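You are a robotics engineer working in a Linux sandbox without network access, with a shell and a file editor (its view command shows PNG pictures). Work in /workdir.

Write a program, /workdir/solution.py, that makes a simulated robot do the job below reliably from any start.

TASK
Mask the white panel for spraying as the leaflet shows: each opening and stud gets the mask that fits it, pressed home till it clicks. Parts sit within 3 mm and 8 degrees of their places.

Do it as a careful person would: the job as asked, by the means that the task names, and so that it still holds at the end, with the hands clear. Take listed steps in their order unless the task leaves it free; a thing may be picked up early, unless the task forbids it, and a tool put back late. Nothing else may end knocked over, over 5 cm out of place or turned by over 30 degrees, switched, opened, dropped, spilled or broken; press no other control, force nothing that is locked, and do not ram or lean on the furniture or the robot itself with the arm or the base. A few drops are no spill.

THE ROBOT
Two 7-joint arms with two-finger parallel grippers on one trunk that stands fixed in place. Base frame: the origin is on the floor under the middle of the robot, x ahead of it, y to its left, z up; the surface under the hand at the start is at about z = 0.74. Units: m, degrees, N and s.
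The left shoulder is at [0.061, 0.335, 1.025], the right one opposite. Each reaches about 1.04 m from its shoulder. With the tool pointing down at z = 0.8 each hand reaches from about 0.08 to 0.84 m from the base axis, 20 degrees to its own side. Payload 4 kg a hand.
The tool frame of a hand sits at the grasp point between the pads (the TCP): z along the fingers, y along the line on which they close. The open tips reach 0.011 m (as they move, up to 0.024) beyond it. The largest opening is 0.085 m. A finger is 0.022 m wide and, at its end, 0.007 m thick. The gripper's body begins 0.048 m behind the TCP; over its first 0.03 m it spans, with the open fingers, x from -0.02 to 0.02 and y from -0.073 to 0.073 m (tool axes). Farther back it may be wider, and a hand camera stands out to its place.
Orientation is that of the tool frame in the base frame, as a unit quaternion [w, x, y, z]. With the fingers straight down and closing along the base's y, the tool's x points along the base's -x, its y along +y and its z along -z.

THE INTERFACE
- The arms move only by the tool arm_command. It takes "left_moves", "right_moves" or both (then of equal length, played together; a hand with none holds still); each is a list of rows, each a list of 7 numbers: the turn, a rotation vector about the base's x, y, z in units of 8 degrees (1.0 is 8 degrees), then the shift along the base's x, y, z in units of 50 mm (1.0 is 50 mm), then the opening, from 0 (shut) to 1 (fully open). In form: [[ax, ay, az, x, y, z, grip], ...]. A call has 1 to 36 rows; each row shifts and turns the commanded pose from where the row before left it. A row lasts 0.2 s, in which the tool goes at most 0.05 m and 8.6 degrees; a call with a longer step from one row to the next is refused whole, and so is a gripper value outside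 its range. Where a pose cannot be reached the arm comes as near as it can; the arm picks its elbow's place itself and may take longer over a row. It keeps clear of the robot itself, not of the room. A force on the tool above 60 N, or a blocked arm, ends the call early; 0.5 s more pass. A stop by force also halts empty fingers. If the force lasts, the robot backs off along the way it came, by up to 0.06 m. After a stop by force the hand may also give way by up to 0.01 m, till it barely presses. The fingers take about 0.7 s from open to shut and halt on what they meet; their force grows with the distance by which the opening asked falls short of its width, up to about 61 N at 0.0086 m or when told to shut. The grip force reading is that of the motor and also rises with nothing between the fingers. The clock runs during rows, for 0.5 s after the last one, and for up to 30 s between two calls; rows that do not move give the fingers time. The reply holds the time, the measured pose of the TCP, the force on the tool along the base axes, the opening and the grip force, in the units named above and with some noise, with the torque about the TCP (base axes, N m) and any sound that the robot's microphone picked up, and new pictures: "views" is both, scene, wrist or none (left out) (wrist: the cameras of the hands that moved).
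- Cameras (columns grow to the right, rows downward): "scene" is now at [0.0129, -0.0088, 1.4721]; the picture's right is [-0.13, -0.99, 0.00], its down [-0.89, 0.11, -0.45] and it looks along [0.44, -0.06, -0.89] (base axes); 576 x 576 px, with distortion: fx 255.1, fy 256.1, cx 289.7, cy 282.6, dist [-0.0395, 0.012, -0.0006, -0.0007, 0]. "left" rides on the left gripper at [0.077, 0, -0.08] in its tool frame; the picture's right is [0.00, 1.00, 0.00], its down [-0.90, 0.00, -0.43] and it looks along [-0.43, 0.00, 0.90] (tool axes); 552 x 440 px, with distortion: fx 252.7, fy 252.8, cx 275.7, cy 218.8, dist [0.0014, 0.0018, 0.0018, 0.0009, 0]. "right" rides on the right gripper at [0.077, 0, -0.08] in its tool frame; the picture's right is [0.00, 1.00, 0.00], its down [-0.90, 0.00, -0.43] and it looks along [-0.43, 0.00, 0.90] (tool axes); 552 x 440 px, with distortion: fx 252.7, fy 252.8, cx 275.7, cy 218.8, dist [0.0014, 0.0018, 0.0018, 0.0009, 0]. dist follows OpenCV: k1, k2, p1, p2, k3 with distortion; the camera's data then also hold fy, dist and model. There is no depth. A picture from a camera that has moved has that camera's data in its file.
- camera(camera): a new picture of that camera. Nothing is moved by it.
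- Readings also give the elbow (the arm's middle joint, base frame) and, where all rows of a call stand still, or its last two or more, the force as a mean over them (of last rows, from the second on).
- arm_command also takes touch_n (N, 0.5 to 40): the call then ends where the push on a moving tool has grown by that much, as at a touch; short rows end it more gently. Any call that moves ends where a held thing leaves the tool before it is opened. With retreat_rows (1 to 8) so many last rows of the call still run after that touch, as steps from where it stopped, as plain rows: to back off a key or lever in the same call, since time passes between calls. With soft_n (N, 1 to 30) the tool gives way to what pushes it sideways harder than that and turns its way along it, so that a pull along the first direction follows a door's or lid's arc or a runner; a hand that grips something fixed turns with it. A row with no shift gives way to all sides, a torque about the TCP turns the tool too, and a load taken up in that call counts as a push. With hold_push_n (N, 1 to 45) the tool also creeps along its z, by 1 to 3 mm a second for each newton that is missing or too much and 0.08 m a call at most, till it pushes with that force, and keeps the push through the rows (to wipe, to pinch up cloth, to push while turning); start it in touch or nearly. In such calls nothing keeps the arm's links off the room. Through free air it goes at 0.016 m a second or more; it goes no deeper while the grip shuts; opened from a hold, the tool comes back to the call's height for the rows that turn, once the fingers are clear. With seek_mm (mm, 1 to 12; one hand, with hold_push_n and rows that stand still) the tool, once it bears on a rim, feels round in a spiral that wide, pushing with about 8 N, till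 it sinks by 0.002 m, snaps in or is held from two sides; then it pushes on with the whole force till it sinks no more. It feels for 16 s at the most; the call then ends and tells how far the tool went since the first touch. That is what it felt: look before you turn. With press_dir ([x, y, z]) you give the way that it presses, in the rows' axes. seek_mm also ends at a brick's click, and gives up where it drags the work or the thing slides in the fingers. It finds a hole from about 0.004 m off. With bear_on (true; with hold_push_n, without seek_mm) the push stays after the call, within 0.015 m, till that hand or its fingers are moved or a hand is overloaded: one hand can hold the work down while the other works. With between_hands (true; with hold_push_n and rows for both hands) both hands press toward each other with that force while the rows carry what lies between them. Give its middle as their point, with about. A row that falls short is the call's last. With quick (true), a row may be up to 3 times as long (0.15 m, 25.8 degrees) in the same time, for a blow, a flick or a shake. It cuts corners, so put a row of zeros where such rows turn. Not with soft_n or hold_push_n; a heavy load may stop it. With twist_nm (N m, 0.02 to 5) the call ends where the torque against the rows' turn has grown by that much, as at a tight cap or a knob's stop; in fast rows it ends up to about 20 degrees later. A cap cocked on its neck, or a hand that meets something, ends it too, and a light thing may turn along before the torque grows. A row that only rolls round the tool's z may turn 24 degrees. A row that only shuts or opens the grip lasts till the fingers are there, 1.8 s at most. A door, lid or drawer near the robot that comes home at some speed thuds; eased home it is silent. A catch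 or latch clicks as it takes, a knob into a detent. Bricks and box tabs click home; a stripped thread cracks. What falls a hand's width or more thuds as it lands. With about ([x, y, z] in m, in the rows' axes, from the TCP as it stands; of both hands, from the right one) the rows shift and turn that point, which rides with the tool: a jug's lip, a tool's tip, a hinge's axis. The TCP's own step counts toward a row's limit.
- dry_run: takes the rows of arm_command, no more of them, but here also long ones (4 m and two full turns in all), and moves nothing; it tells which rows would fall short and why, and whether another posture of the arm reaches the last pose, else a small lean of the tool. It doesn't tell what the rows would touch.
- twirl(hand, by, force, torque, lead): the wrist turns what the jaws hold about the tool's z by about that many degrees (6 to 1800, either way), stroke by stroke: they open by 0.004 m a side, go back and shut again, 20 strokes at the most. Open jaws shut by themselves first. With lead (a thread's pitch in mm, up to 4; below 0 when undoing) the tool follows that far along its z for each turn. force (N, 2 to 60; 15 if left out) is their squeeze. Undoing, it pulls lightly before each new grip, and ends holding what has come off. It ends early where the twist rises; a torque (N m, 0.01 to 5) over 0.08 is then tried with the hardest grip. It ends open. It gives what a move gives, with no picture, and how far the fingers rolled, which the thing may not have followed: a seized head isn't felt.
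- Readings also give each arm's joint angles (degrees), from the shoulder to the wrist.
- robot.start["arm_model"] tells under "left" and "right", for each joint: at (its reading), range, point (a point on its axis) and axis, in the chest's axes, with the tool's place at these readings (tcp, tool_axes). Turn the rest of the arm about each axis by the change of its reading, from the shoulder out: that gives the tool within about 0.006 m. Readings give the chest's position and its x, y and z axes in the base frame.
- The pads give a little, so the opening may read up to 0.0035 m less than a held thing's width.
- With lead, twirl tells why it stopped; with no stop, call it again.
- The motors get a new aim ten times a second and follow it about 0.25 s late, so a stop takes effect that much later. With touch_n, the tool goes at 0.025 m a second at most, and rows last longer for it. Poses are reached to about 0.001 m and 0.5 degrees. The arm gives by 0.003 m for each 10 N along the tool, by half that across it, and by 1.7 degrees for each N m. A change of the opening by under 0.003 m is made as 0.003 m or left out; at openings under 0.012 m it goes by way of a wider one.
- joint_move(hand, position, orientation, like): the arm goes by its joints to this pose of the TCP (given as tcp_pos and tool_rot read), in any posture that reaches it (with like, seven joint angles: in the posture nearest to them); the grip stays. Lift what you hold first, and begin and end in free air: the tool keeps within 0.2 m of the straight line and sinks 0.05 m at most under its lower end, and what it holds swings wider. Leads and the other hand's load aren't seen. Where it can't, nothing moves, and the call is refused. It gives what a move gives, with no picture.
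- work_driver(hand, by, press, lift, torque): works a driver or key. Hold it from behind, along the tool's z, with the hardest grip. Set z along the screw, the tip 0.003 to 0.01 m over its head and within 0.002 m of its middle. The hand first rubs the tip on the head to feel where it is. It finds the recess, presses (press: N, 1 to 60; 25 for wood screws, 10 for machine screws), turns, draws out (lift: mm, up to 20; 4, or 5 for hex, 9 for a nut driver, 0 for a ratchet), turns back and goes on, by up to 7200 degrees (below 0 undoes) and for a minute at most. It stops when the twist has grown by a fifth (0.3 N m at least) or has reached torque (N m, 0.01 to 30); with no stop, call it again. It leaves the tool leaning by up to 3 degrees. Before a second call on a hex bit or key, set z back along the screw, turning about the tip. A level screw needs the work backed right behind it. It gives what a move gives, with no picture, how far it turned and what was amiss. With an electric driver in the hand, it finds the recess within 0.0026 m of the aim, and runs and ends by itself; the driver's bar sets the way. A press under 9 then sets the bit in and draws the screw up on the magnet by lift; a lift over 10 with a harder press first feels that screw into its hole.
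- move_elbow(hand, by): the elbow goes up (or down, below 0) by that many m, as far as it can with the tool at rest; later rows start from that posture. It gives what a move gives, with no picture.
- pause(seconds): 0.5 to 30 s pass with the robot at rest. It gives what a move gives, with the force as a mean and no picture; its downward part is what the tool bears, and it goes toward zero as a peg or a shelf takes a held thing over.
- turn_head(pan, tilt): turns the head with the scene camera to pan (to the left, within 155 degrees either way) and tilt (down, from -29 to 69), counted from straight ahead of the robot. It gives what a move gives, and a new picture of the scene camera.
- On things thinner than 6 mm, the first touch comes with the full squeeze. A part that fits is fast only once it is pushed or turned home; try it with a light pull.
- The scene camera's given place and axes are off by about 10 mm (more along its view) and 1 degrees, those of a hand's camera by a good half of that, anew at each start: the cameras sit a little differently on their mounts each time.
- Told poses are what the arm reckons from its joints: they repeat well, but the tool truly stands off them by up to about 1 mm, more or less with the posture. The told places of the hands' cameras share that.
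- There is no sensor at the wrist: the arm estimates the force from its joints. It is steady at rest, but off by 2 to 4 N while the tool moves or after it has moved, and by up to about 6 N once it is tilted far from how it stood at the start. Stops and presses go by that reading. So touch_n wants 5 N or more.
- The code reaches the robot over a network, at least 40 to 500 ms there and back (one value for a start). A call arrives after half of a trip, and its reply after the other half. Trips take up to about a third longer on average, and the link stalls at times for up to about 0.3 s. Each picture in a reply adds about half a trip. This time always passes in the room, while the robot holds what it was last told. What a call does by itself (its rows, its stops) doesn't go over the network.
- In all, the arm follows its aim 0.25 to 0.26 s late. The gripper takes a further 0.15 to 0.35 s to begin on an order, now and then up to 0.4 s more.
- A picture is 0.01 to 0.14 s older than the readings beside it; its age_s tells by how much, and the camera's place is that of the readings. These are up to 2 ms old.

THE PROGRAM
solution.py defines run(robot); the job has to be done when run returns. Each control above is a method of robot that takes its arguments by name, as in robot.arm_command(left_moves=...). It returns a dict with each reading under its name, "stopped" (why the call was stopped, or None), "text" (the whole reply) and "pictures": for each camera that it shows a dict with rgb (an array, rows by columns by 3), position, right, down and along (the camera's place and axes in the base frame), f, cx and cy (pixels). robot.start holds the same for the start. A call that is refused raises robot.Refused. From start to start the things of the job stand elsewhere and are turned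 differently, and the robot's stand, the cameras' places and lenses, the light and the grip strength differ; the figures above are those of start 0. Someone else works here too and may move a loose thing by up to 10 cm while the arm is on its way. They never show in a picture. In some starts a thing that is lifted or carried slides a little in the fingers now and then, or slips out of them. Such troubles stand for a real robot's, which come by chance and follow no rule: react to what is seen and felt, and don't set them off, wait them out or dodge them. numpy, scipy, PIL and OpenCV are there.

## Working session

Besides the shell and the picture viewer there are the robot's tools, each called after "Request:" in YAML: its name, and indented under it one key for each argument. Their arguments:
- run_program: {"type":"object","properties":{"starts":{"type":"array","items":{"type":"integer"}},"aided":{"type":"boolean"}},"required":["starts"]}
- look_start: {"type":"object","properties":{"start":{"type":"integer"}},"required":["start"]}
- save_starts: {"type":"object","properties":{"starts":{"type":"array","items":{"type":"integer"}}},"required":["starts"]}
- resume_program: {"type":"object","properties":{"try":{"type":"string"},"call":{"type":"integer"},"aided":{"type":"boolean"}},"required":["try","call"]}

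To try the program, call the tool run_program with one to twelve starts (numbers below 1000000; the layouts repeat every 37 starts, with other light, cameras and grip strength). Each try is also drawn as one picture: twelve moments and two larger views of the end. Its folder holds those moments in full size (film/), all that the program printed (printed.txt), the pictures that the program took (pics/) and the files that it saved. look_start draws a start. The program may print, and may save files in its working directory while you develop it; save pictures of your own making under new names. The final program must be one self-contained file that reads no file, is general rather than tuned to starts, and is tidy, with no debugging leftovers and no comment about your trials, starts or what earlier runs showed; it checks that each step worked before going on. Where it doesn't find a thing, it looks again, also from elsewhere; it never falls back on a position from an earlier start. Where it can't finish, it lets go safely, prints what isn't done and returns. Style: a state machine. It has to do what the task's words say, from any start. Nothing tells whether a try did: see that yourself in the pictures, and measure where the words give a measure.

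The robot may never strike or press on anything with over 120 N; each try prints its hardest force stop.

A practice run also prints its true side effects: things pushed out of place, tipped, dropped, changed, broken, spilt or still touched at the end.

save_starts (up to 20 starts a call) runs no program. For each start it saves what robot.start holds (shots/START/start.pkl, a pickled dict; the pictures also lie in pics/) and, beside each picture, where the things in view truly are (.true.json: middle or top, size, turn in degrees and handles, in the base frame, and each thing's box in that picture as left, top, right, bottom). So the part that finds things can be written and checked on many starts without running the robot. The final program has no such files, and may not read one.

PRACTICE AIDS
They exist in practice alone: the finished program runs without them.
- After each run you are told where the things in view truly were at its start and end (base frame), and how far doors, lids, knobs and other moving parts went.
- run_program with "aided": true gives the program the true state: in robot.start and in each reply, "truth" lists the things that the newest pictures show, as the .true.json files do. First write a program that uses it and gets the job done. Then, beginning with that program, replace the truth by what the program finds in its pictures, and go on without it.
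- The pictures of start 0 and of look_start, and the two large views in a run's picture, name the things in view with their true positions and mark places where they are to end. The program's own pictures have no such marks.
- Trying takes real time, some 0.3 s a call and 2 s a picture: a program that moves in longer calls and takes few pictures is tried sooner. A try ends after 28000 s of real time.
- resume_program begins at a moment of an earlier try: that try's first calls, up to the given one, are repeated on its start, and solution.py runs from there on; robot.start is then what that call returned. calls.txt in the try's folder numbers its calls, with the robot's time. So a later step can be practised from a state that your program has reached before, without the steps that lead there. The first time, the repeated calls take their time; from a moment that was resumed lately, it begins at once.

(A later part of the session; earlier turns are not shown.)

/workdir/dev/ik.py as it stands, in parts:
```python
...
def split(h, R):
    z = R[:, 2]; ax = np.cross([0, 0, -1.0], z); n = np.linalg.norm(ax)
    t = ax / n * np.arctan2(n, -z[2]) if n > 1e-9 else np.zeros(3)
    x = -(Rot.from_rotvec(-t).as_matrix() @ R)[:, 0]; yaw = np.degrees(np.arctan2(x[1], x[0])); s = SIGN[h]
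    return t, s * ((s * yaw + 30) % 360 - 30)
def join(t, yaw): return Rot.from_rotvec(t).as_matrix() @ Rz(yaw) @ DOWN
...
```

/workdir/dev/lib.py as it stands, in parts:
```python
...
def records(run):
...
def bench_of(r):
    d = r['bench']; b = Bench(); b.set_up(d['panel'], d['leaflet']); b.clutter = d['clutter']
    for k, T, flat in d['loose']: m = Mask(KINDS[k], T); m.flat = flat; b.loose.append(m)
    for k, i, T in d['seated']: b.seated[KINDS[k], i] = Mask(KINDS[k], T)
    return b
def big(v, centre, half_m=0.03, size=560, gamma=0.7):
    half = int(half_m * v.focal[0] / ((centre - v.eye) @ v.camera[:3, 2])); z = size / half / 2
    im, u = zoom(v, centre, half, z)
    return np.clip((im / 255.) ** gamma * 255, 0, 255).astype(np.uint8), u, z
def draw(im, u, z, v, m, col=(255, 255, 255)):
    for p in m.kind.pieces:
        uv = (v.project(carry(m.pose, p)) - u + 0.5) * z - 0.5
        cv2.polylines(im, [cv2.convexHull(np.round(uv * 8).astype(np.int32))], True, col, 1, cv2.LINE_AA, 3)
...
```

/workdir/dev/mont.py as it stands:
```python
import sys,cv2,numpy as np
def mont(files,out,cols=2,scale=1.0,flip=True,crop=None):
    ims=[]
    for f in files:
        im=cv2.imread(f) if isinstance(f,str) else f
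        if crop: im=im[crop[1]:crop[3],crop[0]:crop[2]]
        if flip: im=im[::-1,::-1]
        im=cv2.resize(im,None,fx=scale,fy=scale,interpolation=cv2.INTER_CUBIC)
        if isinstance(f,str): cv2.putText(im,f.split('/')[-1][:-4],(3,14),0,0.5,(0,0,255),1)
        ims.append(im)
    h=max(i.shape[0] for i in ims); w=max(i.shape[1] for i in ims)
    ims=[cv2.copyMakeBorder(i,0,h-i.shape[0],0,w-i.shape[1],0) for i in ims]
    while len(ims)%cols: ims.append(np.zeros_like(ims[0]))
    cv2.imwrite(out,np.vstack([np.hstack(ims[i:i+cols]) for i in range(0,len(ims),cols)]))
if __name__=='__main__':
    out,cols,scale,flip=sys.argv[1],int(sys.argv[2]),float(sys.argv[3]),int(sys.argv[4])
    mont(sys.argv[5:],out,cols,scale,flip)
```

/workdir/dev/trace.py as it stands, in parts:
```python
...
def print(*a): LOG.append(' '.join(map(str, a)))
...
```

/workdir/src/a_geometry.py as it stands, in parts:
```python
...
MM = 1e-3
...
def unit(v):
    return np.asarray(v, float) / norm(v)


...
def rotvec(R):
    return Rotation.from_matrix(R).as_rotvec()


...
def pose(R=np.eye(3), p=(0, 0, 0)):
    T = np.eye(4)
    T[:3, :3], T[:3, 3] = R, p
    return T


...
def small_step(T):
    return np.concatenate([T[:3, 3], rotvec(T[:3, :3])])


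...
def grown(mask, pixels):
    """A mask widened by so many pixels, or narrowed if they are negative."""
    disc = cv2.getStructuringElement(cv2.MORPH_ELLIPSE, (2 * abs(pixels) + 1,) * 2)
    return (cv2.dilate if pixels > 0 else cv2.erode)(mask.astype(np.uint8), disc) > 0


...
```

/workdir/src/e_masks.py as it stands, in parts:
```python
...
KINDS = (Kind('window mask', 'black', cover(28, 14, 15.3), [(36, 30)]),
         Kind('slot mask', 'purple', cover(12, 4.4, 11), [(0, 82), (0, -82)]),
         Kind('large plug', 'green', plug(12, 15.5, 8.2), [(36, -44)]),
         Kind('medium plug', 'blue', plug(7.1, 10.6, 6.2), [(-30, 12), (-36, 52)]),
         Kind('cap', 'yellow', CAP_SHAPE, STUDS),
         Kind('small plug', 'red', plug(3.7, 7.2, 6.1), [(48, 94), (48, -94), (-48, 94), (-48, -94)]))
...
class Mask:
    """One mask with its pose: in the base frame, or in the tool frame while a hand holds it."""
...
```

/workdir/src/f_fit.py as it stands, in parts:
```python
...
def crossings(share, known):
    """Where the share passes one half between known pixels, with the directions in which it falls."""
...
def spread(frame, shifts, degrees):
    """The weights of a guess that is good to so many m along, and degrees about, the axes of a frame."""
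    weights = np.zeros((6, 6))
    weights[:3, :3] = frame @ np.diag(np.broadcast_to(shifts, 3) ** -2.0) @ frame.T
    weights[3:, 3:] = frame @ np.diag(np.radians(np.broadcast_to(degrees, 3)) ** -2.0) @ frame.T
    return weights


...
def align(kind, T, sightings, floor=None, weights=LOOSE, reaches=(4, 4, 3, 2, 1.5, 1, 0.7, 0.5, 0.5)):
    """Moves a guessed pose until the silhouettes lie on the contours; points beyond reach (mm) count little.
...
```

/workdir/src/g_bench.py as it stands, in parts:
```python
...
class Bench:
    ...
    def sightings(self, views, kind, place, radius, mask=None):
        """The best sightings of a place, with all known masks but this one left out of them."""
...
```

View /workdir/runs/054_start386/fits0.png

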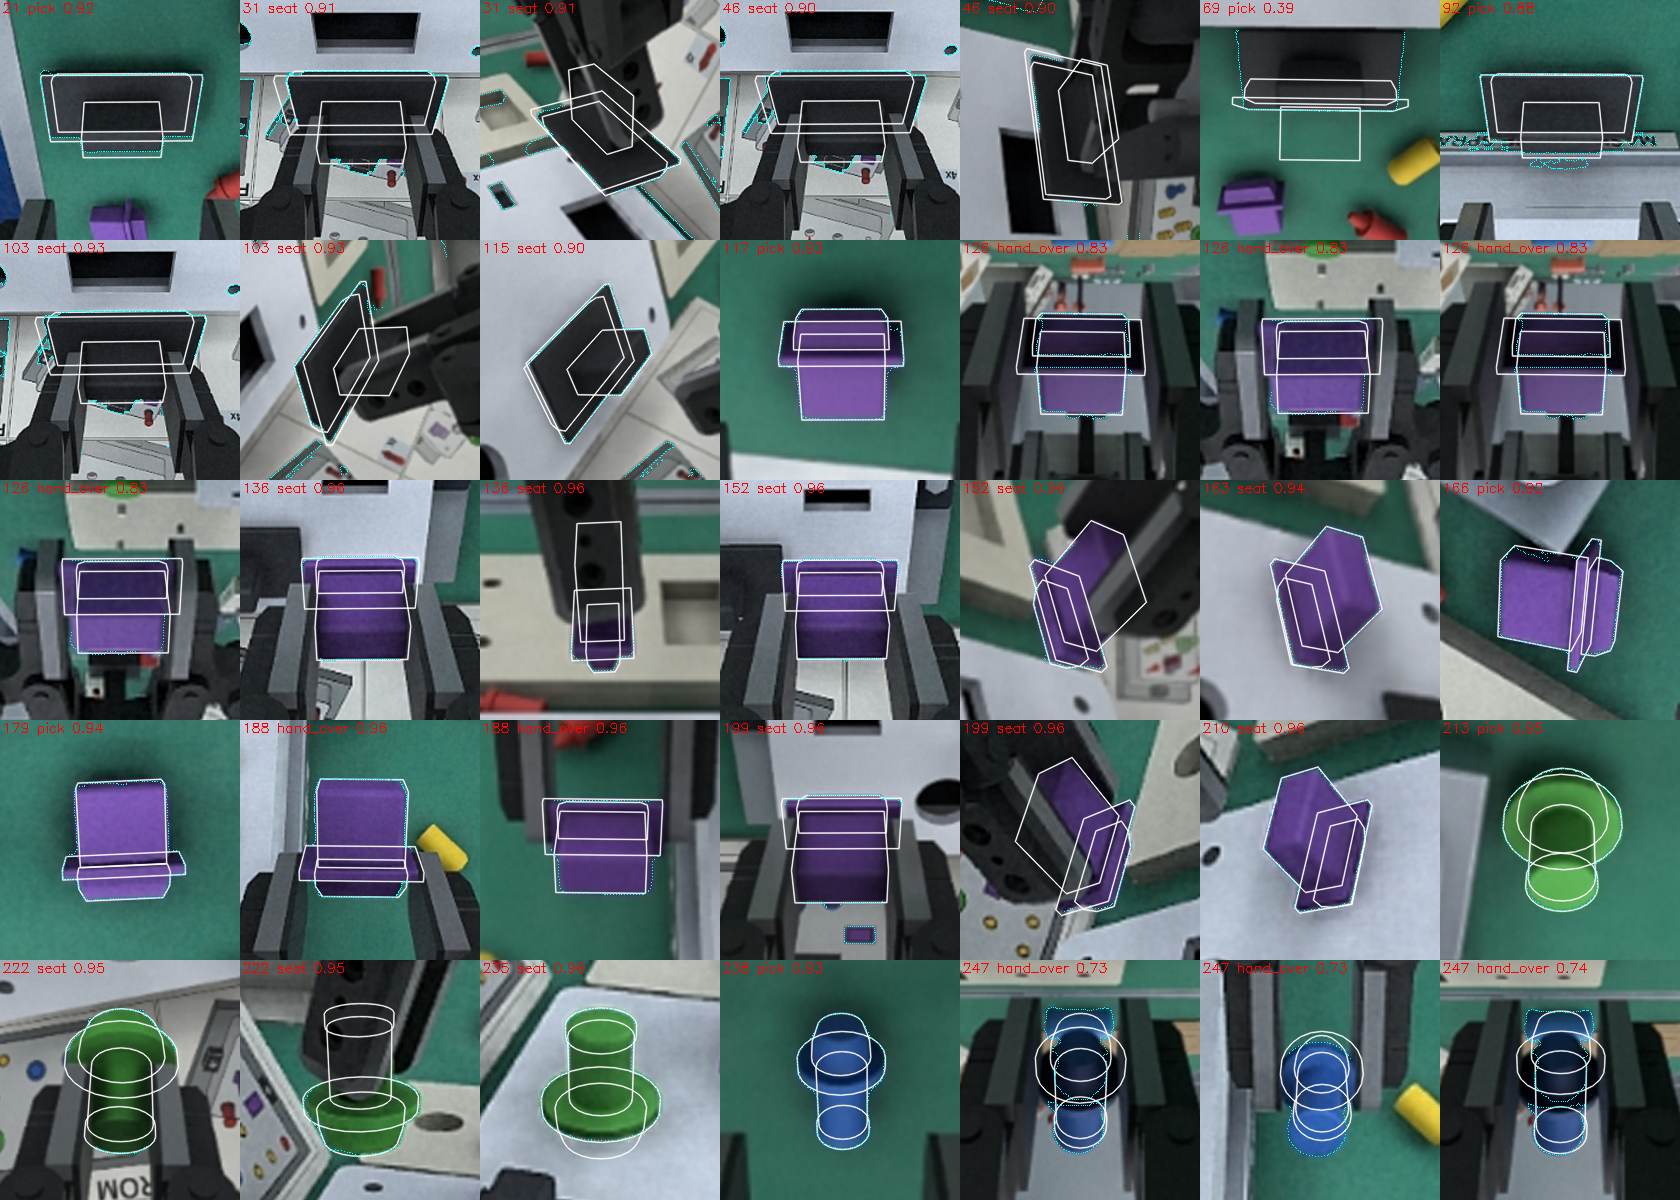

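```bash
cd /workdir; cat dev/lib.py; cat dev/winfit.py; cat dev/trace.py
```

```text
"""offline helpers: executes the src files into this namespace and loads surveys"""
import sys, os, pickle, glob, time, json
sys.path.insert(0, '/workdir/dev')
for f in sorted(glob.glob('/workdir/src/*.py')):
    exec(compile(open(f).read(), f, 'exec'))
from mont import mont
np.set_printoptions(precision=4, suppress=True, linewidth=170)
START = pickle.load(open('/workdir/shots/0/start.pkl', 'rb'))
def mkview(d, hand):
    T = d['told']
    v = View(dict(rgb=d['rgb'], right=T[:3, 0], down=T[:3, 1], along=T[:3, 2], position=T[:3, 3], f=d['focal'][0], fy=d['focal'][1], cx=d['centre'][0], cy=d['centre'][1], dist=d['dist']), hand, [])
    v.tool = d['tool']; v.grippers = d.get('grippers') or [(d['tool'], hand_boxes(d['opening']))]
    return v
SURV = {int(p.split('start')[1].split('/')[0]): p for p in sorted(glob.glob('/workdir/runs/00[89]_start*/survey.pkl'))}
def load(s, fresh=False):
    d = pickle.load(open(SURV[s], 'rb'))
    hands = {n: Hand(n, START) for n in ('left', 'right')}
    views = [mkview(v, hands[v['hand']]) for v in d['views']]
    c = f'/tmp/cal{s}.pkl'
    for i in range(0, 10): views[i].grippers = views[i].grippers[:1] + views[i ^ 1].grippers[:1]
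    if os.path.exists(c) and not fresh:
        panel, hands['left'].mount_error, hands['right'].mount_error = pickle.load(open(c, 'rb'))
    else:
        score, panel = max((spot_panel(v) for v in views[:2]), key=lambda s: s[0])
        panel, used = calibrate(views, panel, list(hands.values()))
        pickle.dump((panel, hands['left'].mount_error, hands['right'].mount_error), open(c, 'wb'))
    for i in range(0, 10): views[i].grippers = views[i].grippers[:1] + views[i ^ 1].grippers[:1]
    balance([v for i, v in enumerate(views) if i not in (4, 5, 6, 7)], panel)
    src = d['truth'] or [json.load(open(f)) for f in glob.glob(f'/workdir/shots/{s}/pics/*.true.json')]
    for v in views:
        register(v, panel, BENCH_MARKS, 2 * ARM_SLACK, (3, 1.5)); v.doubt = 0.8 * MM
    return views, panel, hands, src
def things(src):
    out = []
    for t in src:
        if t is None: continue
        for o in (t['things'] if isinstance(t, dict) else t):
            if 'centre' in o and not any(q['name'] == o['name'] and norm(np.subtract(q['centre'], o['centre'])) < 0.004 for q in out): out.append(o)
    return out
def load_log(path):
    hands = {n: Hand(n, START) for n in ('left', 'right')}
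    views = []
    for t, r in pickle.load(open(path, 'rb')):
        for h, p in r['pictures'].items():
            if h == 'scene': continue
            if h + '_tcp_pos' in r: hands[h].read(r)
            views.append(View(p, hands[h], hands.values())); views[-1].tag = t
    return views, hands
def load4():
    views, hands = load_log('/workdir/runs/004_start2/log.pkl'); x = np.load('/workdir/dev/x4.npy')
    hands['right'].mount_error, hands['left'].mount_error = nudge(x[:6]), nudge(x[6:12])
    balance(views[:24], flat_pose(*x[12:16]))
    return views, flat_pose(*x[12:16]), hands
def wire(im, v, T, box, s=1, col=(0, 0, 255), off=(0, 0)):
    c = np.array(list(itertools.product(*np.array(box).reshape(2, 3).T)))
    for i in range(8):
        for j in range(i):
            if bin(i ^ j).count('1') == 1:
                P = carry(T, np.linspace(c[i], c[j], 8))
                if ((P - v.eye) @ v.camera[:3, 2]).min() < 0.02: continue
                uv = (v.project(P) - off + 0.5) * s - 0.5
                cv2.polylines(im, [np.round(uv * 8).astype(np.int32)], False, col, 1, cv2.LINE_AA, 3)
def zoom(v, centre, half, s):
    u = np.round(v.project(centre) - half).astype(int)
    im = cv2.warpAffine(v.rgb[..., ::-1].copy(), np.array([[s, 0, (0.5 - u[0]) * s - 0.5], [0, s, (0.5 - u[1]) * s - 0.5]], float), (int(2 * half * s),) * 2, flags=cv2.INTER_CUBIC)
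    return im, u

def overlay(m, S, size=280, pad=0.006):
    ims = []
    for s in S:
        half = max(8, int(s.scale * (m.kind.radius + pad))); z = size / half / 2
        im, u = zoom(s.view, m.middle, half, z)
        for p in m.kind.pieces:
            uv = (s.view.project(carry(m.pose, p)) - u + 0.5) * z - 0.5
            cv2.polylines(im, [cv2.convexHull(np.round(uv * 8).astype(np.int32))], True, (255, 255, 255), 1, cv2.LINE_AA, 3)
        pts, _ = crossings(s.share, grown(s.known, -1))
        for q in ((pts + s.corner - u + 0.5) * z - 0.5): cv2.circle(im, tuple(np.round(q).astype(int)), 1, (255, 255, 0), -1)
        for q in ((np.argwhere(~s.known)[:, ::-1] + s.corner - u + 0.5) * z - 0.5)[::2]: cv2.circle(im, tuple(np.round(q).astype(int)), 0, (0, 0, 255), -1)
        ims.append(im)
    return ims
class FakeRobot:
    start = START
def scene(s):
    views, panel, hands, t = load(s)
    c = f'/tmp/scene{s}.pkl'; b = Bench(); b.set_up(panel)
    if os.path.exists(c):
        lf, ms, cl = pickle.load(open(c, 'rb')); b.set_up(panel, lf); b.clutter = cl
        for k, T, sc, ho in ms: m = Mask(KINDS[k], T, sc); m.hollow = ho; b.loose.append(m)
    else:
        lf = b.find_leaflet(views); b.set_up(panel, lf); b.find_masks(views)
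        pickle.dump((lf, [(KINDS.index(m.kind), m.pose, m.score, m.hollow) for m in b.loose], b.clutter), open(c, 'wb'))
    return Rig(FakeRobot, b), views
def records(run):
    out = []
    for r in pickle.load(open(sorted(glob.glob(f'/workdir/runs/{run}*/records.pkl'), key=len)[0], 'rb')):
        vs = []
        for d in r['views']:
            h = Hand(d['hand'], START); h.mount_error, h.white, h.pose = d['mount'], d['white'], d['tool']
            v = mkview(d, h); v.local, v.doubt = d['local'], d['doubt']; vs.append(v)
        r['views'] = vs; out.append(r)
    return out
def bench_of(r):
    d = r['bench']; b = Bench(); b.set_up(d['panel'], d['leaflet']); b.clutter = d['clutter']
    for k, T, flat in d['loose']: m = Mask(KINDS[k], T); m.flat = flat; b.loose.append(m)
    for k, i, T in d['seated']: b.seated[KINDS[k], i] = Mask(KINDS[k], T)
    return b
def big(v, centre, half_m=0.03, size=560, gamma=0.7):
    half = int(half_m * v.focal[0] / ((centre - v.eye) @ v.camera[:3, 2])); z = size / half / 2
    im, u = zoom(v, centre, half, z)
    return np.clip((im / 255.) ** gamma * 255, 0, 255).astype(np.uint8), u, z
def draw(im, u, z, v, m, col=(255, 255, 255)):
    for p in m.kind.pieces:
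        uv = (v.project(carry(m.pose, p)) - u + 0.5) * z - 0.5
        cv2.polylines(im, [cv2.convexHull(np.round(uv * 8).astype(np.int32))], True, col, 1, cv2.LINE_AA, 3)
_scene = scene
RECS = {7: '012_start7', 9: '012_start9', 11: '012_start11', 12: '012_start12', 13: '012_start13', 17: '012_start17'}
def scene(s):
    if s in SURV: return _scene(s)
    R = records(RECS[s]); hands = {n: Hand(n, START) for n in ('left', 'right')}
    views = [v for r in R for v in r['views']]
    for v in views:
        h = hands[v.hand.name]; h.mount_error, h.white = v.hand.mount_error, v.hand.white; v.hand = h
    c = f'/tmp/scene{s}.pkl'; b = Bench()
    if os.path.exists(c):
        panel, lf, ms, cl = pickle.load(open(c, 'rb')); b.set_up(panel, lf); b.clutter = cl
        for k, T, sc, ho in ms: m = Mask(KINDS[k], T, sc); m.hollow = ho; b.loose.append(m)
    else:
        own = R[0]['views']; keep = [v.local for v in views]
        for v in own: v.local = np.eye(4)
        panel, _ = calibrate(own, max((spot_panel(v) for v in own[:2]), key=lambda s: s[0])[1], list(hands.values())); b.set_up(panel)
        for v in views: b.register(v); v.doubt = 0.8 * MM
        lf = b.find_leaflet(views); b.set_up(panel, lf); b.find_masks(views)
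        pickle.dump((panel, lf, [(KINDS.index(m.kind), m.pose, m.score, m.hollow) for m in b.loose], b.clutter), open(c, 'wb'))
    return Rig(FakeRobot, b), views
from lib import *
for d in sorted(glob.glob('/workdir/runs/0[35][016]_*/records.pkl')):
    run=d.split('/')[-2]
    R=records(run)
    for r in R:
        if r['state']!='seat' or r['load'][1]!=0 or len(r['views'])<2: continue
        b=bench_of(r); v=r['views'][:2]; hand=v[0].hand
        kind=KINDS[0]; guess=Mask(kind,hand.pose@r['load'][2])
        S=b.sightings(v,kind,guess.middle,kind.radius+12*MM)
        out=[]
        for doubt in (0.3,0.5,2,8):
            f=align(kind,guess.pose,S,None,spread(hand.pose[:3,:3],(5*MM,MM,5*MM),(1,doubt,1)))
            w=np.degrees(rotvec(f.pose[:3,:3]@guess.pose[:3,:3].T))@hand.pose[:3,:3]
            out.append('%.3f %s %s'%(f.score,((f.middle-guess.middle)/MM).round(1),w.round(1)))
        print(run,' | '.join(out))


# ================= DEV TRACE =================
import time, pickle
np.set_printoptions(precision=1, suppress=True, linewidth=200)
NAME = {'window mask': 0, 'slot mask': 1, 'large masking plug': 2, 'medium masking plug': 3, 'masking cap': 4, 'small masking plug': 5}
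JOINTS = []
LOG = []
import builtins
def print(*a): LOG.append(' '.join(map(str, a)))
class Dev:
    t = 0; truth = []; n = 0; calls = 0; job = None; pics = 0; state = ''
def dev_wrap(robot):
    for nm in ('arm_command', 'camera', 'joint_move', 'move_elbow'):
        def mk(f, nm):
            def g(**k):
                r = f(**k); Dev.calls += 1
                Dev.t = r.get('time', Dev.t)
                if r.get('truth'): Dev.truth = r['truth']['things'] if isinstance(r['truth'], dict) else r['truth']
                if 'left_tcp_pos' in r: JOINTS.append((Dev.calls, Dev.state, {k: r[k] for k in r if k.startswith(('left_', 'right_'))}))
                if nm == 'joint_move': print('    JOINT_MOVE', k['hand'])
                if r.get('stopped'): print('    stopped:', str(r['stopped'])[:150])
                for l in r['text'].splitlines():
                    if l.startswith('heard') and 'snap' not in l: print('    ', l[:100])
                    elif nm == 'arm_command' and not l.startswith(('left_', 'right_', 'time', 'chest', 'head', 'heard', 'stopped', 'left joints', 'right joints', 'stops so')) and l.strip() and not r.get('stopped'): print('    text:', l[:160])
                return r
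            return g
        setattr(Dev, nm, staticmethod(mk(getattr(robot, nm), nm)))
    Dev.start = robot.start; Dev.Refused = robot.Refused
    return Dev
def rel(p): return (carry(inverse(Dev.job.bench.foot), p) / MM).round().astype(int)
def terr(m):
    c = [o for o in Dev.truth if NAME.get(o['name']) == [k.name for k in KINDS].index(m.kind.name)]
    if not c: return ''
    o = min(c, key=lambda o: norm(m.middle - o['centre']))
    return 'terr %s %.0f' % ((m.middle - o['centre']) / MM, angle(m.axis, Z) - o['tilt'])
def dev_zoom(v, centre, half, s):
    u = np.round(v.project(centre) - half).astype(int)
    im = cv2.warpAffine(v.rgb[..., ::-1].copy(), np.array([[s, 0, (0.5 - u[0]) * s - 0.5], [0, s, (0.5 - u[1]) * s - 0.5]], float), (240, 240), flags=cv2.INTER_CUBIC)
    return im, u
TILES = []
def dev_overlay(m, S, tag):
    for s in S:
        half = max(8, int(s.scale * (m.kind.radius + 0.012))); z = 240 / half / 2
        im, u = dev_zoom(s.view, m.middle, half, z)
        for p in m.kind.pieces:
            uv = (s.view.project(carry(m.pose, p)) - u + 0.5) * z - 0.5
            cv2.polylines(im, [cv2.convexHull(np.round(uv * 8).astype(np.int32))], True, (255, 255, 255), 1, cv2.LINE_AA, 3)
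        pts, _ = crossings(s.share, grown(s.known, -1))
        for q in ((pts + s.corner - u + 0.5) * z - 0.5): cv2.circle(im, tuple(np.round(q).astype(int)), 0, (255, 255, 0), -1)
        cv2.putText(im, '%d %s %.2f' % (Dev.calls, tag, m.score), (2, 12), 0, 0.45, (0, 0, 255))
        TILES.append(im)
def dev_flush():
    for k in range(0, len(TILES), 35):
        t = TILES[k:k + 35]; t = t + [np.zeros((240, 240, 3), np.uint8)] * (-len(t) % 7)
        cv2.imwrite('fits%d.png' % (k // 35), np.vstack([np.hstack(t[i:i + 7]) for i in range(0, len(t), 7)]))
    pickle.dump(JOINTS, open('joints.pkl', 'wb'))
    pickle.dump(RECORDS, open('records.pkl', 'wb'))
RECORDS = []
def dump_view(v): return dict(rgb=v.rgb, told=v.told, focal=v.focal, centre=v.centre, dist=v.dist, tool=v.tool, grippers=v.grippers, hand=v.hand.name, mount=v.hand.mount_error, white=v.hand.white, local=v.local, doubt=v.doubt)
def dump_bench(b): return dict(panel=b.panel, leaflet=b.leaflets[-1], loose=[(KINDS.index(m.kind), m.pose, m.flat) for m in b.loose], seated=[(KINDS.index(k), i, m.pose) for (k, i), m in b.seated.items()], clutter=b.clutter)
_read = Hand.read
def hread(self, reply):
    _read(self, reply); self.force = np.array(reply[self.name + '_contact_force'])
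Hand.read = hread
_look = Rig.look
def look(self, hand):
    v = _look(self, hand); Dev.views.append(v); return v
Rig.look = look
_align = align
def align(kind, T, sightings, floor=None, weights=LOOSE, reaches=(4, 4, 3, 2, 1.5, 1, 0.7, 0.5, 0.5)):
    m = _align(kind, T, sightings, floor, weights, reaches)
    if Dev.state not in ('locate', 'survey') and len(reaches) == 9:
        g = Mask(kind, T)
        if Dev.state != 'inspect' or m.score < 0.7:
            print('    fit %.2f d %s %.1fdeg %s' % (m.score, (m.middle - g.middle) / MM, angle(m.axis, g.axis), terr(m))); dev_overlay(m, sightings, Dev.state)
    return m
_bending = Hand.bending
def bending(self, goal):
    if goal[1] == 35: print('    UNFLIP', self.name, self.joints.round())
    return _bending(self, goal)
Hand.bending = bending
_holl = hollowness
def hollowness(cap, S):
    e = _holl(cap, S)
    if Dev.state not in ('locate', 'survey'): print('    hollow %.2f' % e)
    return e
_reg = Bench.register
def reg(self, view, held=()):
    n = _reg(self, view, held)
    if Dev.state in ('pick', 'seat'): print('    reg %d %s' % (n, small_step(view.local) / MM))
    return n
Bench.register = reg
_press = Rig.press_down
def press_down(self, hand, home, rim, dab=False):
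    log = []; g = self.push; f0 = hand.force
    def push(h, F, *a, **k):
        g(h, F, *a, **k); r = self.clicked; f = h.force - f0; d = (h.pose - home)[:3, 3] / MM
        log.append('%s%d:%.1f[%.1f,%.1f] %.0f(%.0f,%.0f) o%.1f%s' % ('S' * bool(k), F, d[2], d[0], d[1], f[2], f[0], f[1], h.opening / MM, '*' * r)); return r
    self.push = push
    try: r = _press(self, hand, home, rim, dab)
    finally: del self.push
    print('    press', ' | '.join(log))
    return r
Rig.press_down = press_down
def traced(name):
    f = getattr(Job, name)
    def g(self):
        Dev.state = name; Dev.job = self; Dev.views = []
        c = self.carrier
        rec = dict(state=name, call=Dev.calls, move=self.only_to_move, bench=self.bench.panel is not None and dump_bench(self.bench), load=c and (c.name, KINDS.index(c.load.kind), c.load.pose.copy()))
        if name == 'pick':
            p = self.chosen; R = p.grip.tool[:3, :3]; rec['mask'] = (KINDS.index(p.mask.kind), p.mask.pose.copy(), p.mask.flat)
            print('[%d %.0fs] PICK %s %s tilt %.0f %s cost %.1f lean %.0f pitch %.0f w %.0f gap %.1f%s' % (Dev.calls, Dev.t, p.mask.kind.colour, rel(p.mask.middle), angle(p.mask.axis, Z), p.hand.name, p.cost, angle(p.tool[:3, 2], -Z), angle(R[:, 2], -Z), p.grip.width / MM, (p.opening - p.grip.passage) / 2 / MM, ' MOVE' * self.only_to_move), 'hollow %.2f' % p.mask.hollow if p.mask.kind is CAP else '')
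        elif name not in ('choose', 'dispatch'):
            print('[%d %.0fs] %s' % (Dev.calls, Dev.t, name.upper()), '%s open %.1f pitch %.0f' % (c.name, c.opening / MM, angle(c.load.axis, -Z)) if c else '')
        try: r = f(self)
        finally:
            rec['views'] = [dump_view(v) for v in Dev.views]; rec['truth'] = Dev.truth
            if Dev.views: RECORDS.append(rec)
        if name in ('locate', 'survey'): print('    found', ' '.join('%s%.2f' % (m.kind.colour[0], m.score) for m in self.bench.loose), 'panel', self.bench.panel[:2, 3] / MM)
        return r
    setattr(Job, name, g)
for st in State:
    if st is not State.DONE: traced(st.name.lower())
def run(robot):
    t0 = time.time()
    try: Job(dev_wrap(robot)).run()
    finally:
        dev_flush(); print('END calls %d sim %.0f real %.0f seated %d' % (Dev.calls, Dev.t, time.time() - t0, len(Dev.job.bench.seated)))
        open('log.txt', 'w').write('\n'.join(LOG) + '\n'); builtins.print('\n'.join(l for l in LOG if l.startswith(('not done', 'END'))))
```

```bash
cd /workdir/dev; cat > winfit2.py <<'EOF'
from lib import *
for d in sorted(glob.glob('/workdir/runs/0[45][0-9]_*/records.pkl')):
    run=d.split('/')[-2]
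    if int(run[:3])<50: continue
    R=records(run)
    for r in R:
        if r['state']!='seat' or r['load'][1]!=0 or len(r['views'])<2: continue
        b=bench_of(r); v=r['views'][:2]; hand=v[0].hand
        kind=KINDS[0]; guess=Mask(kind,hand.pose@r['load'][2])
        S=b.sightings(v,kind,guess.middle,kind.radius+12*MM)
        out=[]
        for doubt in (0.4,2,8):
            f=align(kind,guess.pose,S,None,spread(hand.pose[:3,:3],(5*MM,MM,5*MM),(1,doubt,1)))
            w=np.degrees(rotvec(f.pose[:3,:3]@guess.pose[:3,:3].T))@hand.pose[:3,:3]
            out.append('%.3f %s %s'%(f.score,((f.middle-guess.middle)/MM).round(1),w.round(1)))
        print(run,r['call'],'long' if abs(r['load'][2][1,0])>0.7 else 'thin',' | '.join(out))
EOF
python winfit2.py; grep -h -A8 "SEAT" ../runs/05[0-4]*/log.txt | grep -m0 x; for f in ../runs/05[0-4]*/log.txt; do echo $f $(grep -m1 "PICK black" $f | cut -c1-110) $(grep -m1 "press " $f | cut -c1-70); done
```

```text
051_start372 27 thin 0.890 [ 1.2  0.3 -1.1] [-1.1 -0.2 -0.1] | 0.892 [ 1.   0.4 -1. ] [-0.9 -0.7 -0.2] | 0.892 [ 1.   0.4 -1. ] [-0.9 -0.8 -0.2]
051_start374 55 long 0.931 [-2.  -0.3 -0.4] [1.7 0.  0.5] | 0.928 [-1.5 -0.5 -0.9] [1.1 2.8 0.3] | 0.928 [-1.4 -0.5 -0.9] [1.  3.6 0.3]
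051_start375 27 thin 0.872 [ 1.4 -0.7  0.4] [-0.2  0.  -0.6] | 0.871 [ 1.4 -0.7  0.4] [-0.1  0.2 -0.6] | 0.871 [ 1.4 -0.7  0.4] [-0.1  0.2 -0.6]
051_start376 27 thin 0.861 [ 0.9 -0.7 -0.4] [-0.3  0.  -0.5] | 0.860 [ 0.9 -0.7 -0.5] [-0.3  0.1 -0.5] | 0.860 [ 0.9 -0.7 -0.5] [-0.3  0.1 -0.5]
051_start377 33 thin 0.810 [ 0.1  0.6 -3.7] [ 0.7 -0.2  0.4] | 0.811 [ 0.1  0.8 -3.6] [ 0.4 -3.   0.1] | 0.813 [ 0.1  0.9 -3.6] [ 0.2 -4.1  0.1]
051_start377 119 thin 0.873 [ 0.5  0.4 -5.1] [-0.3  0.   0.4] | 0.855 [ 0.3  0.6 -5.4] [ 0.  -1.6  0.6] | 0.843 [ 0.4  0.7 -5.9] [-0.2 -3.3  0.5]
051_start379 27 thin 0.851 [ 1.2 -0.5 -1. ] [ 0.7 -0.1 -0.2] | 0.822 [ 0.7  0.3 -2.1] [-0.2 -4.4 -0.5] | 0.824 [ 0.6  0.4 -2.2] [-0.5 -6.5 -0.5]
052_start372 27 thin 0.870 [ 0.2  0.1 -0.2] [-1.4 -0.3 -0.1] | 0.876 [ 0.   0.1 -0.2] [-1.5 -0.9 -0.4] | 0.877 [ 0.   0.2 -0.2] [-1.5 -1.  -0.4]
052_start372 40 thin 0.837 [ 1.   1.8 -0.1] [-0.8 -0.3 -1. ] | 0.907 [ 1.   1.  -0.5] [ 0.4 -6.4  0. ] | 0.911 [ 0.9  1.  -0.4] [ 0.8 -7.   0.2]
052_start374 28 long 0.940 [-1.9  0.9 -1. ] [ 0.8 -0.  -0.1] | 0.939 [-1.9  0.9 -1. ] [ 0.8  0.1 -0.1] | 0.940 [-1.8  0.9 -1. ] [ 0.8  0.2 -0.1]
052_start375 27 thin 0.866 [ 1.2 -0.5  0.3] [-0.2 -0.1 -0.1] | 0.864 [ 1.1 -0.5  0.3] [-0.1 -0.7 -0.2] | 0.863 [ 1.1 -0.4  0.3] [-0.  -0.9 -0.2]
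052_start375 41 thin 0.915 [-1.   0.2 -4.4] [ 0.1 -0.2 -0.5] | 0.953 [-0.9 -0.1 -2.5] [-0.2 -6.  -0.3] | 0.953 [-1.  -0.2 -2.3] [ 0.2 -7.2 -0.4]
052_start376 56 long 0.921 [-0.2  1.4 -1.6] [-1.1 -0.  -0.7] | 0.921 [-0.2  1.4 -1.6] [-1.  -0.  -0.6] | 0.923 [-0.1  1.4 -1.6] [-1.  -0.6 -0.7]
052_start377 34 thin 0.839 [ 1.4 -0.2 -1.3] [-0.7 -0.1 -0.1] | 0.843 [ 1.4 -0.2 -1.2] [-0.5 -0.5 -0.1] | 0.844 [ 1.4 -0.2 -1.2] [-0.4 -0.6 -0.1]
052_start379 25 thin 0.852 [ 1.  -0.8 -0.9] [ 0.4 -0.1 -0.1] | 0.825 [ 0.4  0.1 -2.2] [-0.4 -4.6 -0.3] | 0.819 [ 0.3  0.3 -2.3] [-0.5 -6.7 -0.3]
053_start372 27 thin 0.875 [ 0.5  0.4 -1.4] [-1.5 -0.2 -0.2] | 0.880 [ 0.3  0.5 -1.4] [-1.6 -0.7 -0.4] | 0.881 [ 0.3  0.5 -1.4] [-1.6 -0.8 -0.4]
053_start375 55 thin 0.851 [ 1.9 -0.1  0.3] [-0.2 -0.   0.1] | 0.851 [ 1.8 -0.1  0.4] [ 0.  -1.5  0.3] | 0.847 [1.6 0.1 0.2] [ 0.2 -2.6  0.3]
053_start377 34 thin 0.834 [ 0.8 -0.4 -1.1] [-0.8 -0.1  0.1] | 0.838 [ 0.7 -0.4 -1.1] [-0.7 -0.5  0.1] | 0.840 [ 0.7 -0.3 -1.1] [-0.7 -0.6  0.1]
053_start379 27 thin 0.846 [ 1.6 -1.6 -4.2] [ 0.7 -0.3 -0. ] | 0.857 [ 1.5 -1.5 -4. ] [-0.5 -2.4 -0.8] | 0.846 [ 1.3 -1.3 -4.4] [-0.9 -5.  -1. ]
054_start380 27 thin 0.856 [0.6 0.  0.2] [-0.3 -0.   0.1] | 0.857 [ 0.6 -0.   0.2] [-0.3 -0.1  0.1] | 0.857 [ 0.6 -0.   0.2] [-0.3 -0.1  0.1]
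054_start381 26 thin 0.836 [ 0.7 -1.8 -1.1] [-0.5  0.1 -0.5] | 0.837 [ 0.8 -1.9 -1.1] [-0.6  0.5 -0.5] | 0.836 [ 0.8 -1.9 -1.1] [-0.6  0.5 -0.5]
054_start382 45 thin 0.860 [ 0.6 -1.8 -0.5] [-0.6 -0.   0.2] | 0.860 [ 0.5 -1.7 -0.7] [-0.7 -0.5  0.2] | 0.860 [ 0.5 -1.7 -0.7] [-0.7 -0.7  0.2]
054_start383 26 thin 0.866 [ 0.6 -0.8 -0.6] [-0.5 -0.1 -0.3] | 0.868 [ 0.5 -0.8 -0.6] [-0.5 -0.4 -0.3] | 0.868 [ 0.5 -0.8 -0.6] [-0.5 -0.5 -0.3]
054_start384 28 long 0.943 [ 0.8  1.2 -1.4] [-0.2 -0.2 -0. ] | 0.945 [ 0.4  1.2 -1.1] [-0.3 -1.1 -0.1] | 0.946 [ 0.3  1.2 -1. ] [-0.3 -1.4 -0.1]
054_start386 27 long 0.910 [-3.5 -1.7  2.7] [0.5 0.  0. ] | 0.909 [-3.5 -1.7  2.7] [ 0.4  0.6 -0.1] | 0.910 [-3.5 -1.7  2.7] [ 0.4  1.  -0.1]
054_start386 43 long 0.905 [-1.1  0.2  1.6] [ 0.1  0.  -0.1] | 0.905 [-1.1  0.2  1.5] [ 0.1  0.1 -0.2] | 0.905 [-1.   0.2  1.4] [ 0.1  0.2 -0.2]
054_start386 98 long 0.930 [-1.9 -1.1  1.3] [ 0.9 -0.1 -0. ] | 0.929 [-1.9 -1.1  1.3] [ 0.9 -0.6  0. ] | 0.930 [-2.  -1.1  1.3] [ 0.9 -0.8  0.1]
054_start387 28 thin 0.916 [ 1.3 -0.6 -0.8] [-0.9 -0.1  0.4] | 0.915 [ 1.2 -0.6 -0.6] [-0.5 -1.2  0.4] | 0.916 [ 1.1 -0.6 -0.6] [-0.4 -1.4  0.4]
../runs/051_start372/log.txt [19 30s] PICK black [-178 203 16] tilt 0 left cost 0.6 lean 0 pitch 0 w 11 gap 4.0 press 8:1.7[0.5,0.3] 8(-3,1) o12.1 | 22:0.4[0.5,0.4] 21(-1,1) o12.
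../runs/051_start374/log.txt [19 23s] PICK black [-170 228 16] tilt 0 left cost 2.2 lean 20 pitch 20 w 31 gap 4.0 press 8:1.3[0.3,-0.4] 7(-2,2) o32.0 | 22:-0.2[-0.2,-0.2] 23(-2,1)
../runs/051_start375/log.txt [19 22s] PICK black [-88 332 15] tilt 0 left cost 0.5 lean 0 pitch 0 w 11 gap 4.0 press 8:1.2[0.4,-0.4] 7(1,0) o12.0 | 22:1.1[0.5,-0.3] 22(-1,1) o12
../runs/051_start376/log.txt [19 22s] PICK black [152 293 16] tilt 0 left cost 0.5 lean 0 pitch 0 w 11 gap 4.0 press 8:1.3[0.4,0.0] 8(-0,-1) o12.1 | 22:0.3[0.5,0.3] 21(-2,1) o12
../runs/051_start377/log.txt [26 51s] PICK black [ 97 318 16] tilt 0 left cost 0.5 lean 0 pitch 0 w 11 gap 4.0 press 8:2.9[0.6,-0.7] 8(-2,2) o12.0 | 22:2.6[0.6,-0.5] 25(-4,4) o1
../runs/051_start379/log.txt [19 23s] PICK black [-94 333 15] tilt 0 left cost 0.5 lean 0 pitch 0 w 11 gap 4.0 press 8:2.9[0.2,-0.2] 9(-3,2) o11.9 | 22:2.0[0.2,0.2] 24(-5,4) o11
../runs/052_start372/log.txt [19 30s] PICK black [-178 203 16] tilt 0 left cost 0.6 lean 0 pitch 0 w 11 gap 4.0 press 8:4.5[0.5,-0.1] 7(0,2) o12.1 | S8:4.7[1.7,0.4] -0(0,0) o12.1
../runs/052_start374/log.txt [19 23s] PICK black [-170 228 16] tilt 0 left cost 2.2 lean 20 pitch 20 w 31 gap 4.0 press 8:1.8[0.9,-0.2] 7(-2,-0) o32.0 | 22:0.4[0.6,0.1] 24(-6,3) o3
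../runs/052_start375/log.txt [19 22s] PICK black [-88 332 15] tilt 0 left cost 0.5 lean 0 pitch 0 w 11 gap 4.0 press 8:6.2[0.7,-0.5] 7(-1,0) o12.0 | S8:5.6[0.9,1.9] 7(-8,-7) o12
../runs/052_start376/log.txt [19 22s] PICK black [152 293 16] tilt 0 left cost 0.5 lean 0 pitch 0 w 11 gap 4.0 press 8:4.0[0.6,0.9] 5(-1,1) o32.0 | S8:1.2[-2.1,1.2] 2(1,1) o32.0
../runs/052_start377/log.txt [26 51s] PICK black [ 97 318 16] tilt 0 left cost 0.5 lean 0 pitch 0 w 11 gap 4.0 press 8:4.1[1.1,-0.3] 11(-2,2) o12.0 | S8:3.5[1.2,2.2] 10(-11,-8)
../runs/052_start379/log.txt [19 23s] PICK black [-94 333 15] tilt 0 left cost 0.5 lean 0 pitch 0 w 11 gap 4.0 press 8:2.2[0.7,-0.0] 8(-2,1) o11.9 | 22:1.9[0.2,-0.5] 24(-5,3) o1
../runs/053_start372/log.txt [19 30s] PICK black [-178 203 16] tilt 0 left cost 0.6 lean 0 pitch 0 w 11 gap 4.0 press 8:3.0[0.6,-0.3] 8(-2,0) o12.1 | 12:2.8[0.5,-0.4] 13(-2,1) o1
../runs/053_start375/log.txt [19 22s] PICK black [-88 332 15] tilt 0 left cost 0.5 lean 0 pitch 0 w 11 gap 4.0 press 8:2.5[0.9,-0.2] 9(-2,2) o12.0 | 12:1.6[1.2,-0.1] 13(-3,2) o1
../runs/053_start377/log.txt [26 51s] PICK black [ 97 317 16] tilt 0 left cost 0.5 lean 0 pitch 0 w 11 gap 4.0 press 8:3.0[1.0,0.6] 8(-1,2) o12.0 | 12:2.2[0.9,0.5] 13(-1,2) o12.
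../runs/053_start379/log.txt [19 23s] PICK black [-94 333 15] tilt 0 left cost 0.5 lean 0 pitch 0 w 11 gap 4.0 press 8:1.5[0.1,-0.5] 8(-2,2) o11.9 | 12:1.4[0.1,-0.5] 12(-3,1) o1
../runs/054_start380/log.txt [19 25s] PICK black [ 19 319 15] tilt 0 left cost 0.7 lean 0 pitch 0 w 11 gap 4.0 press 8:1.4[0.9,0.2] 8(-0,1) o11.8 | 22:1.2[0.8,0.3] 23(-2,2) o11.
../runs/054_start381/log.txt [19 20s] PICK black [107 328 16] tilt 0 left cost 0.5 lean 0 pitch 0 w 11 gap 4.0 press 8:1.7[0.5,0.2] 8(-1,2) o12.0 | 22:0.5[0.9,0.5] 23(-3,4) o12.
../runs/054_start382/log.txt [37 52s] PICK black [-109 25 16] tilt 0 left cost 0.5 lean 0 pitch 0 w 11 gap 4.0 press 8:1.5[0.9,-0.1] 9(-3,1) o12.0 | 22:0.5[0.7,0.3] 21(-4,2) o12
../runs/054_start383/log.txt [19 22s] PICK black [-163 112 16] tilt 0 left cost 0.5 lean 0 pitch 0 w 11 gap 4.0 press 8:1.5[0.8,-0.4] 10(-0,2) o12.1 | 22:0.4[0.5,0.2] 26(-5,4) o1
../runs/054_start384/log.txt [20 27s] PICK black [ 45 225 22] tilt 0 left cost 1.1 lean 10 pitch 10 w 31 gap 4.0 press 8:4.9[0.4,-0.8] 7(0,2) o32.1 | S8:-0.2[1.7,1.2] 1(-1,1) o32.
../runs/054_start385/log.txt [19 23s] PICK black [143 273 16] tilt 0 left cost 2.9 lean 20 pitch 20 w 31 gap 4.0
../runs/054_start386/log.txt [19 24s] PICK black [-169 140 15] tilt 0 left cost 2.0 lean 20 pitch 20 w 31 gap 4.0 press 8:9.8[-1.1,0.0] 7(-4,2) o32.0 | S8:5.0[-3.8,-3.1] 1(4,-1) o3
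../runs/054_start387/log.txt [20 22s] PICK black [-73 326 16] tilt 0 left cost 0.5 lean 0 pitch 0 w 11 gap 4.0 press 8:1.3[0.5,0.0] 7(1,1) o12.0 | 22:1.0[0.7,0.1] 21(-0,2) o12.0
```

```bash
cd /workdir/dev; cat > w3.py <<'EOF'
from lib import *
R=records('054_start386')
ims=[]
for r in R:
    if r['state']!='seat' or r['load'][1]!=0 or len(r['views'])<2 or r['call'] not in (27,98): continue
    b=bench_of(r); v=r['views'][:2]; hand=v[0].hand
    kind=KINDS[0]; guess=Mask(kind,hand.pose@r['load'][2])
    S=b.sightings(v,kind,guess.middle,kind.radius+12*MM)
    f=align(kind,guess.pose,S,None,spread(hand.pose[:3,:3],(5*MM,MM,5*MM),(1,0.4,1)))
    for s in S:
        print(s.view.hand.name, unit(s.view.eye-guess.middle), s.distance, s.view.doubt, small_step(s.view.local)/MM)
        im,u,z=big(s.view,guess.middle,0.045,760)
        draw(im,u,z,s.view,guess,(0,255,0)); draw(im,u,z,s.view,f,(0,0,255))
        pts,_=crossings(s.share,grown(s.known,-1))
        for q in ((pts+s.corner-u+0.5)*z-0.5): cv2.circle(im,tuple(np.round(q).astype(int)),1,(255,255,0),-1)
        ims.append(im)
cv2.imwrite('/tmp/w3.png',np.vstack([np.hstack(ims[:2]),np.hstack(ims[2:4])]))
EOF
python w3.py
```

```text
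left [-0.8138 -0.0129  0.581 ] 0.12315150934756414 0.0003 [ 0.2656  0.2558  0.2022 -1.1553  1.3881  0.6245]
right [-0.4174 -0.7707  0.4815] 0.20984515145212973 0.0003 [-0.5561 -0.1918  0.8475 -0.5292 -1.9381  1.4093]
left [-0.8184 -0.0168  0.5744] 0.12327199706805536 0.0003 [ 0.2227  0.2749  0.2376 -1.0318  0.9949 -0.0137]
right [-0.4618 -0.8098  0.3619] 0.21262998401894703 0.0003 [-0.7597 -0.0949  0.4461 -1.051   0.1733  1.3498]
```

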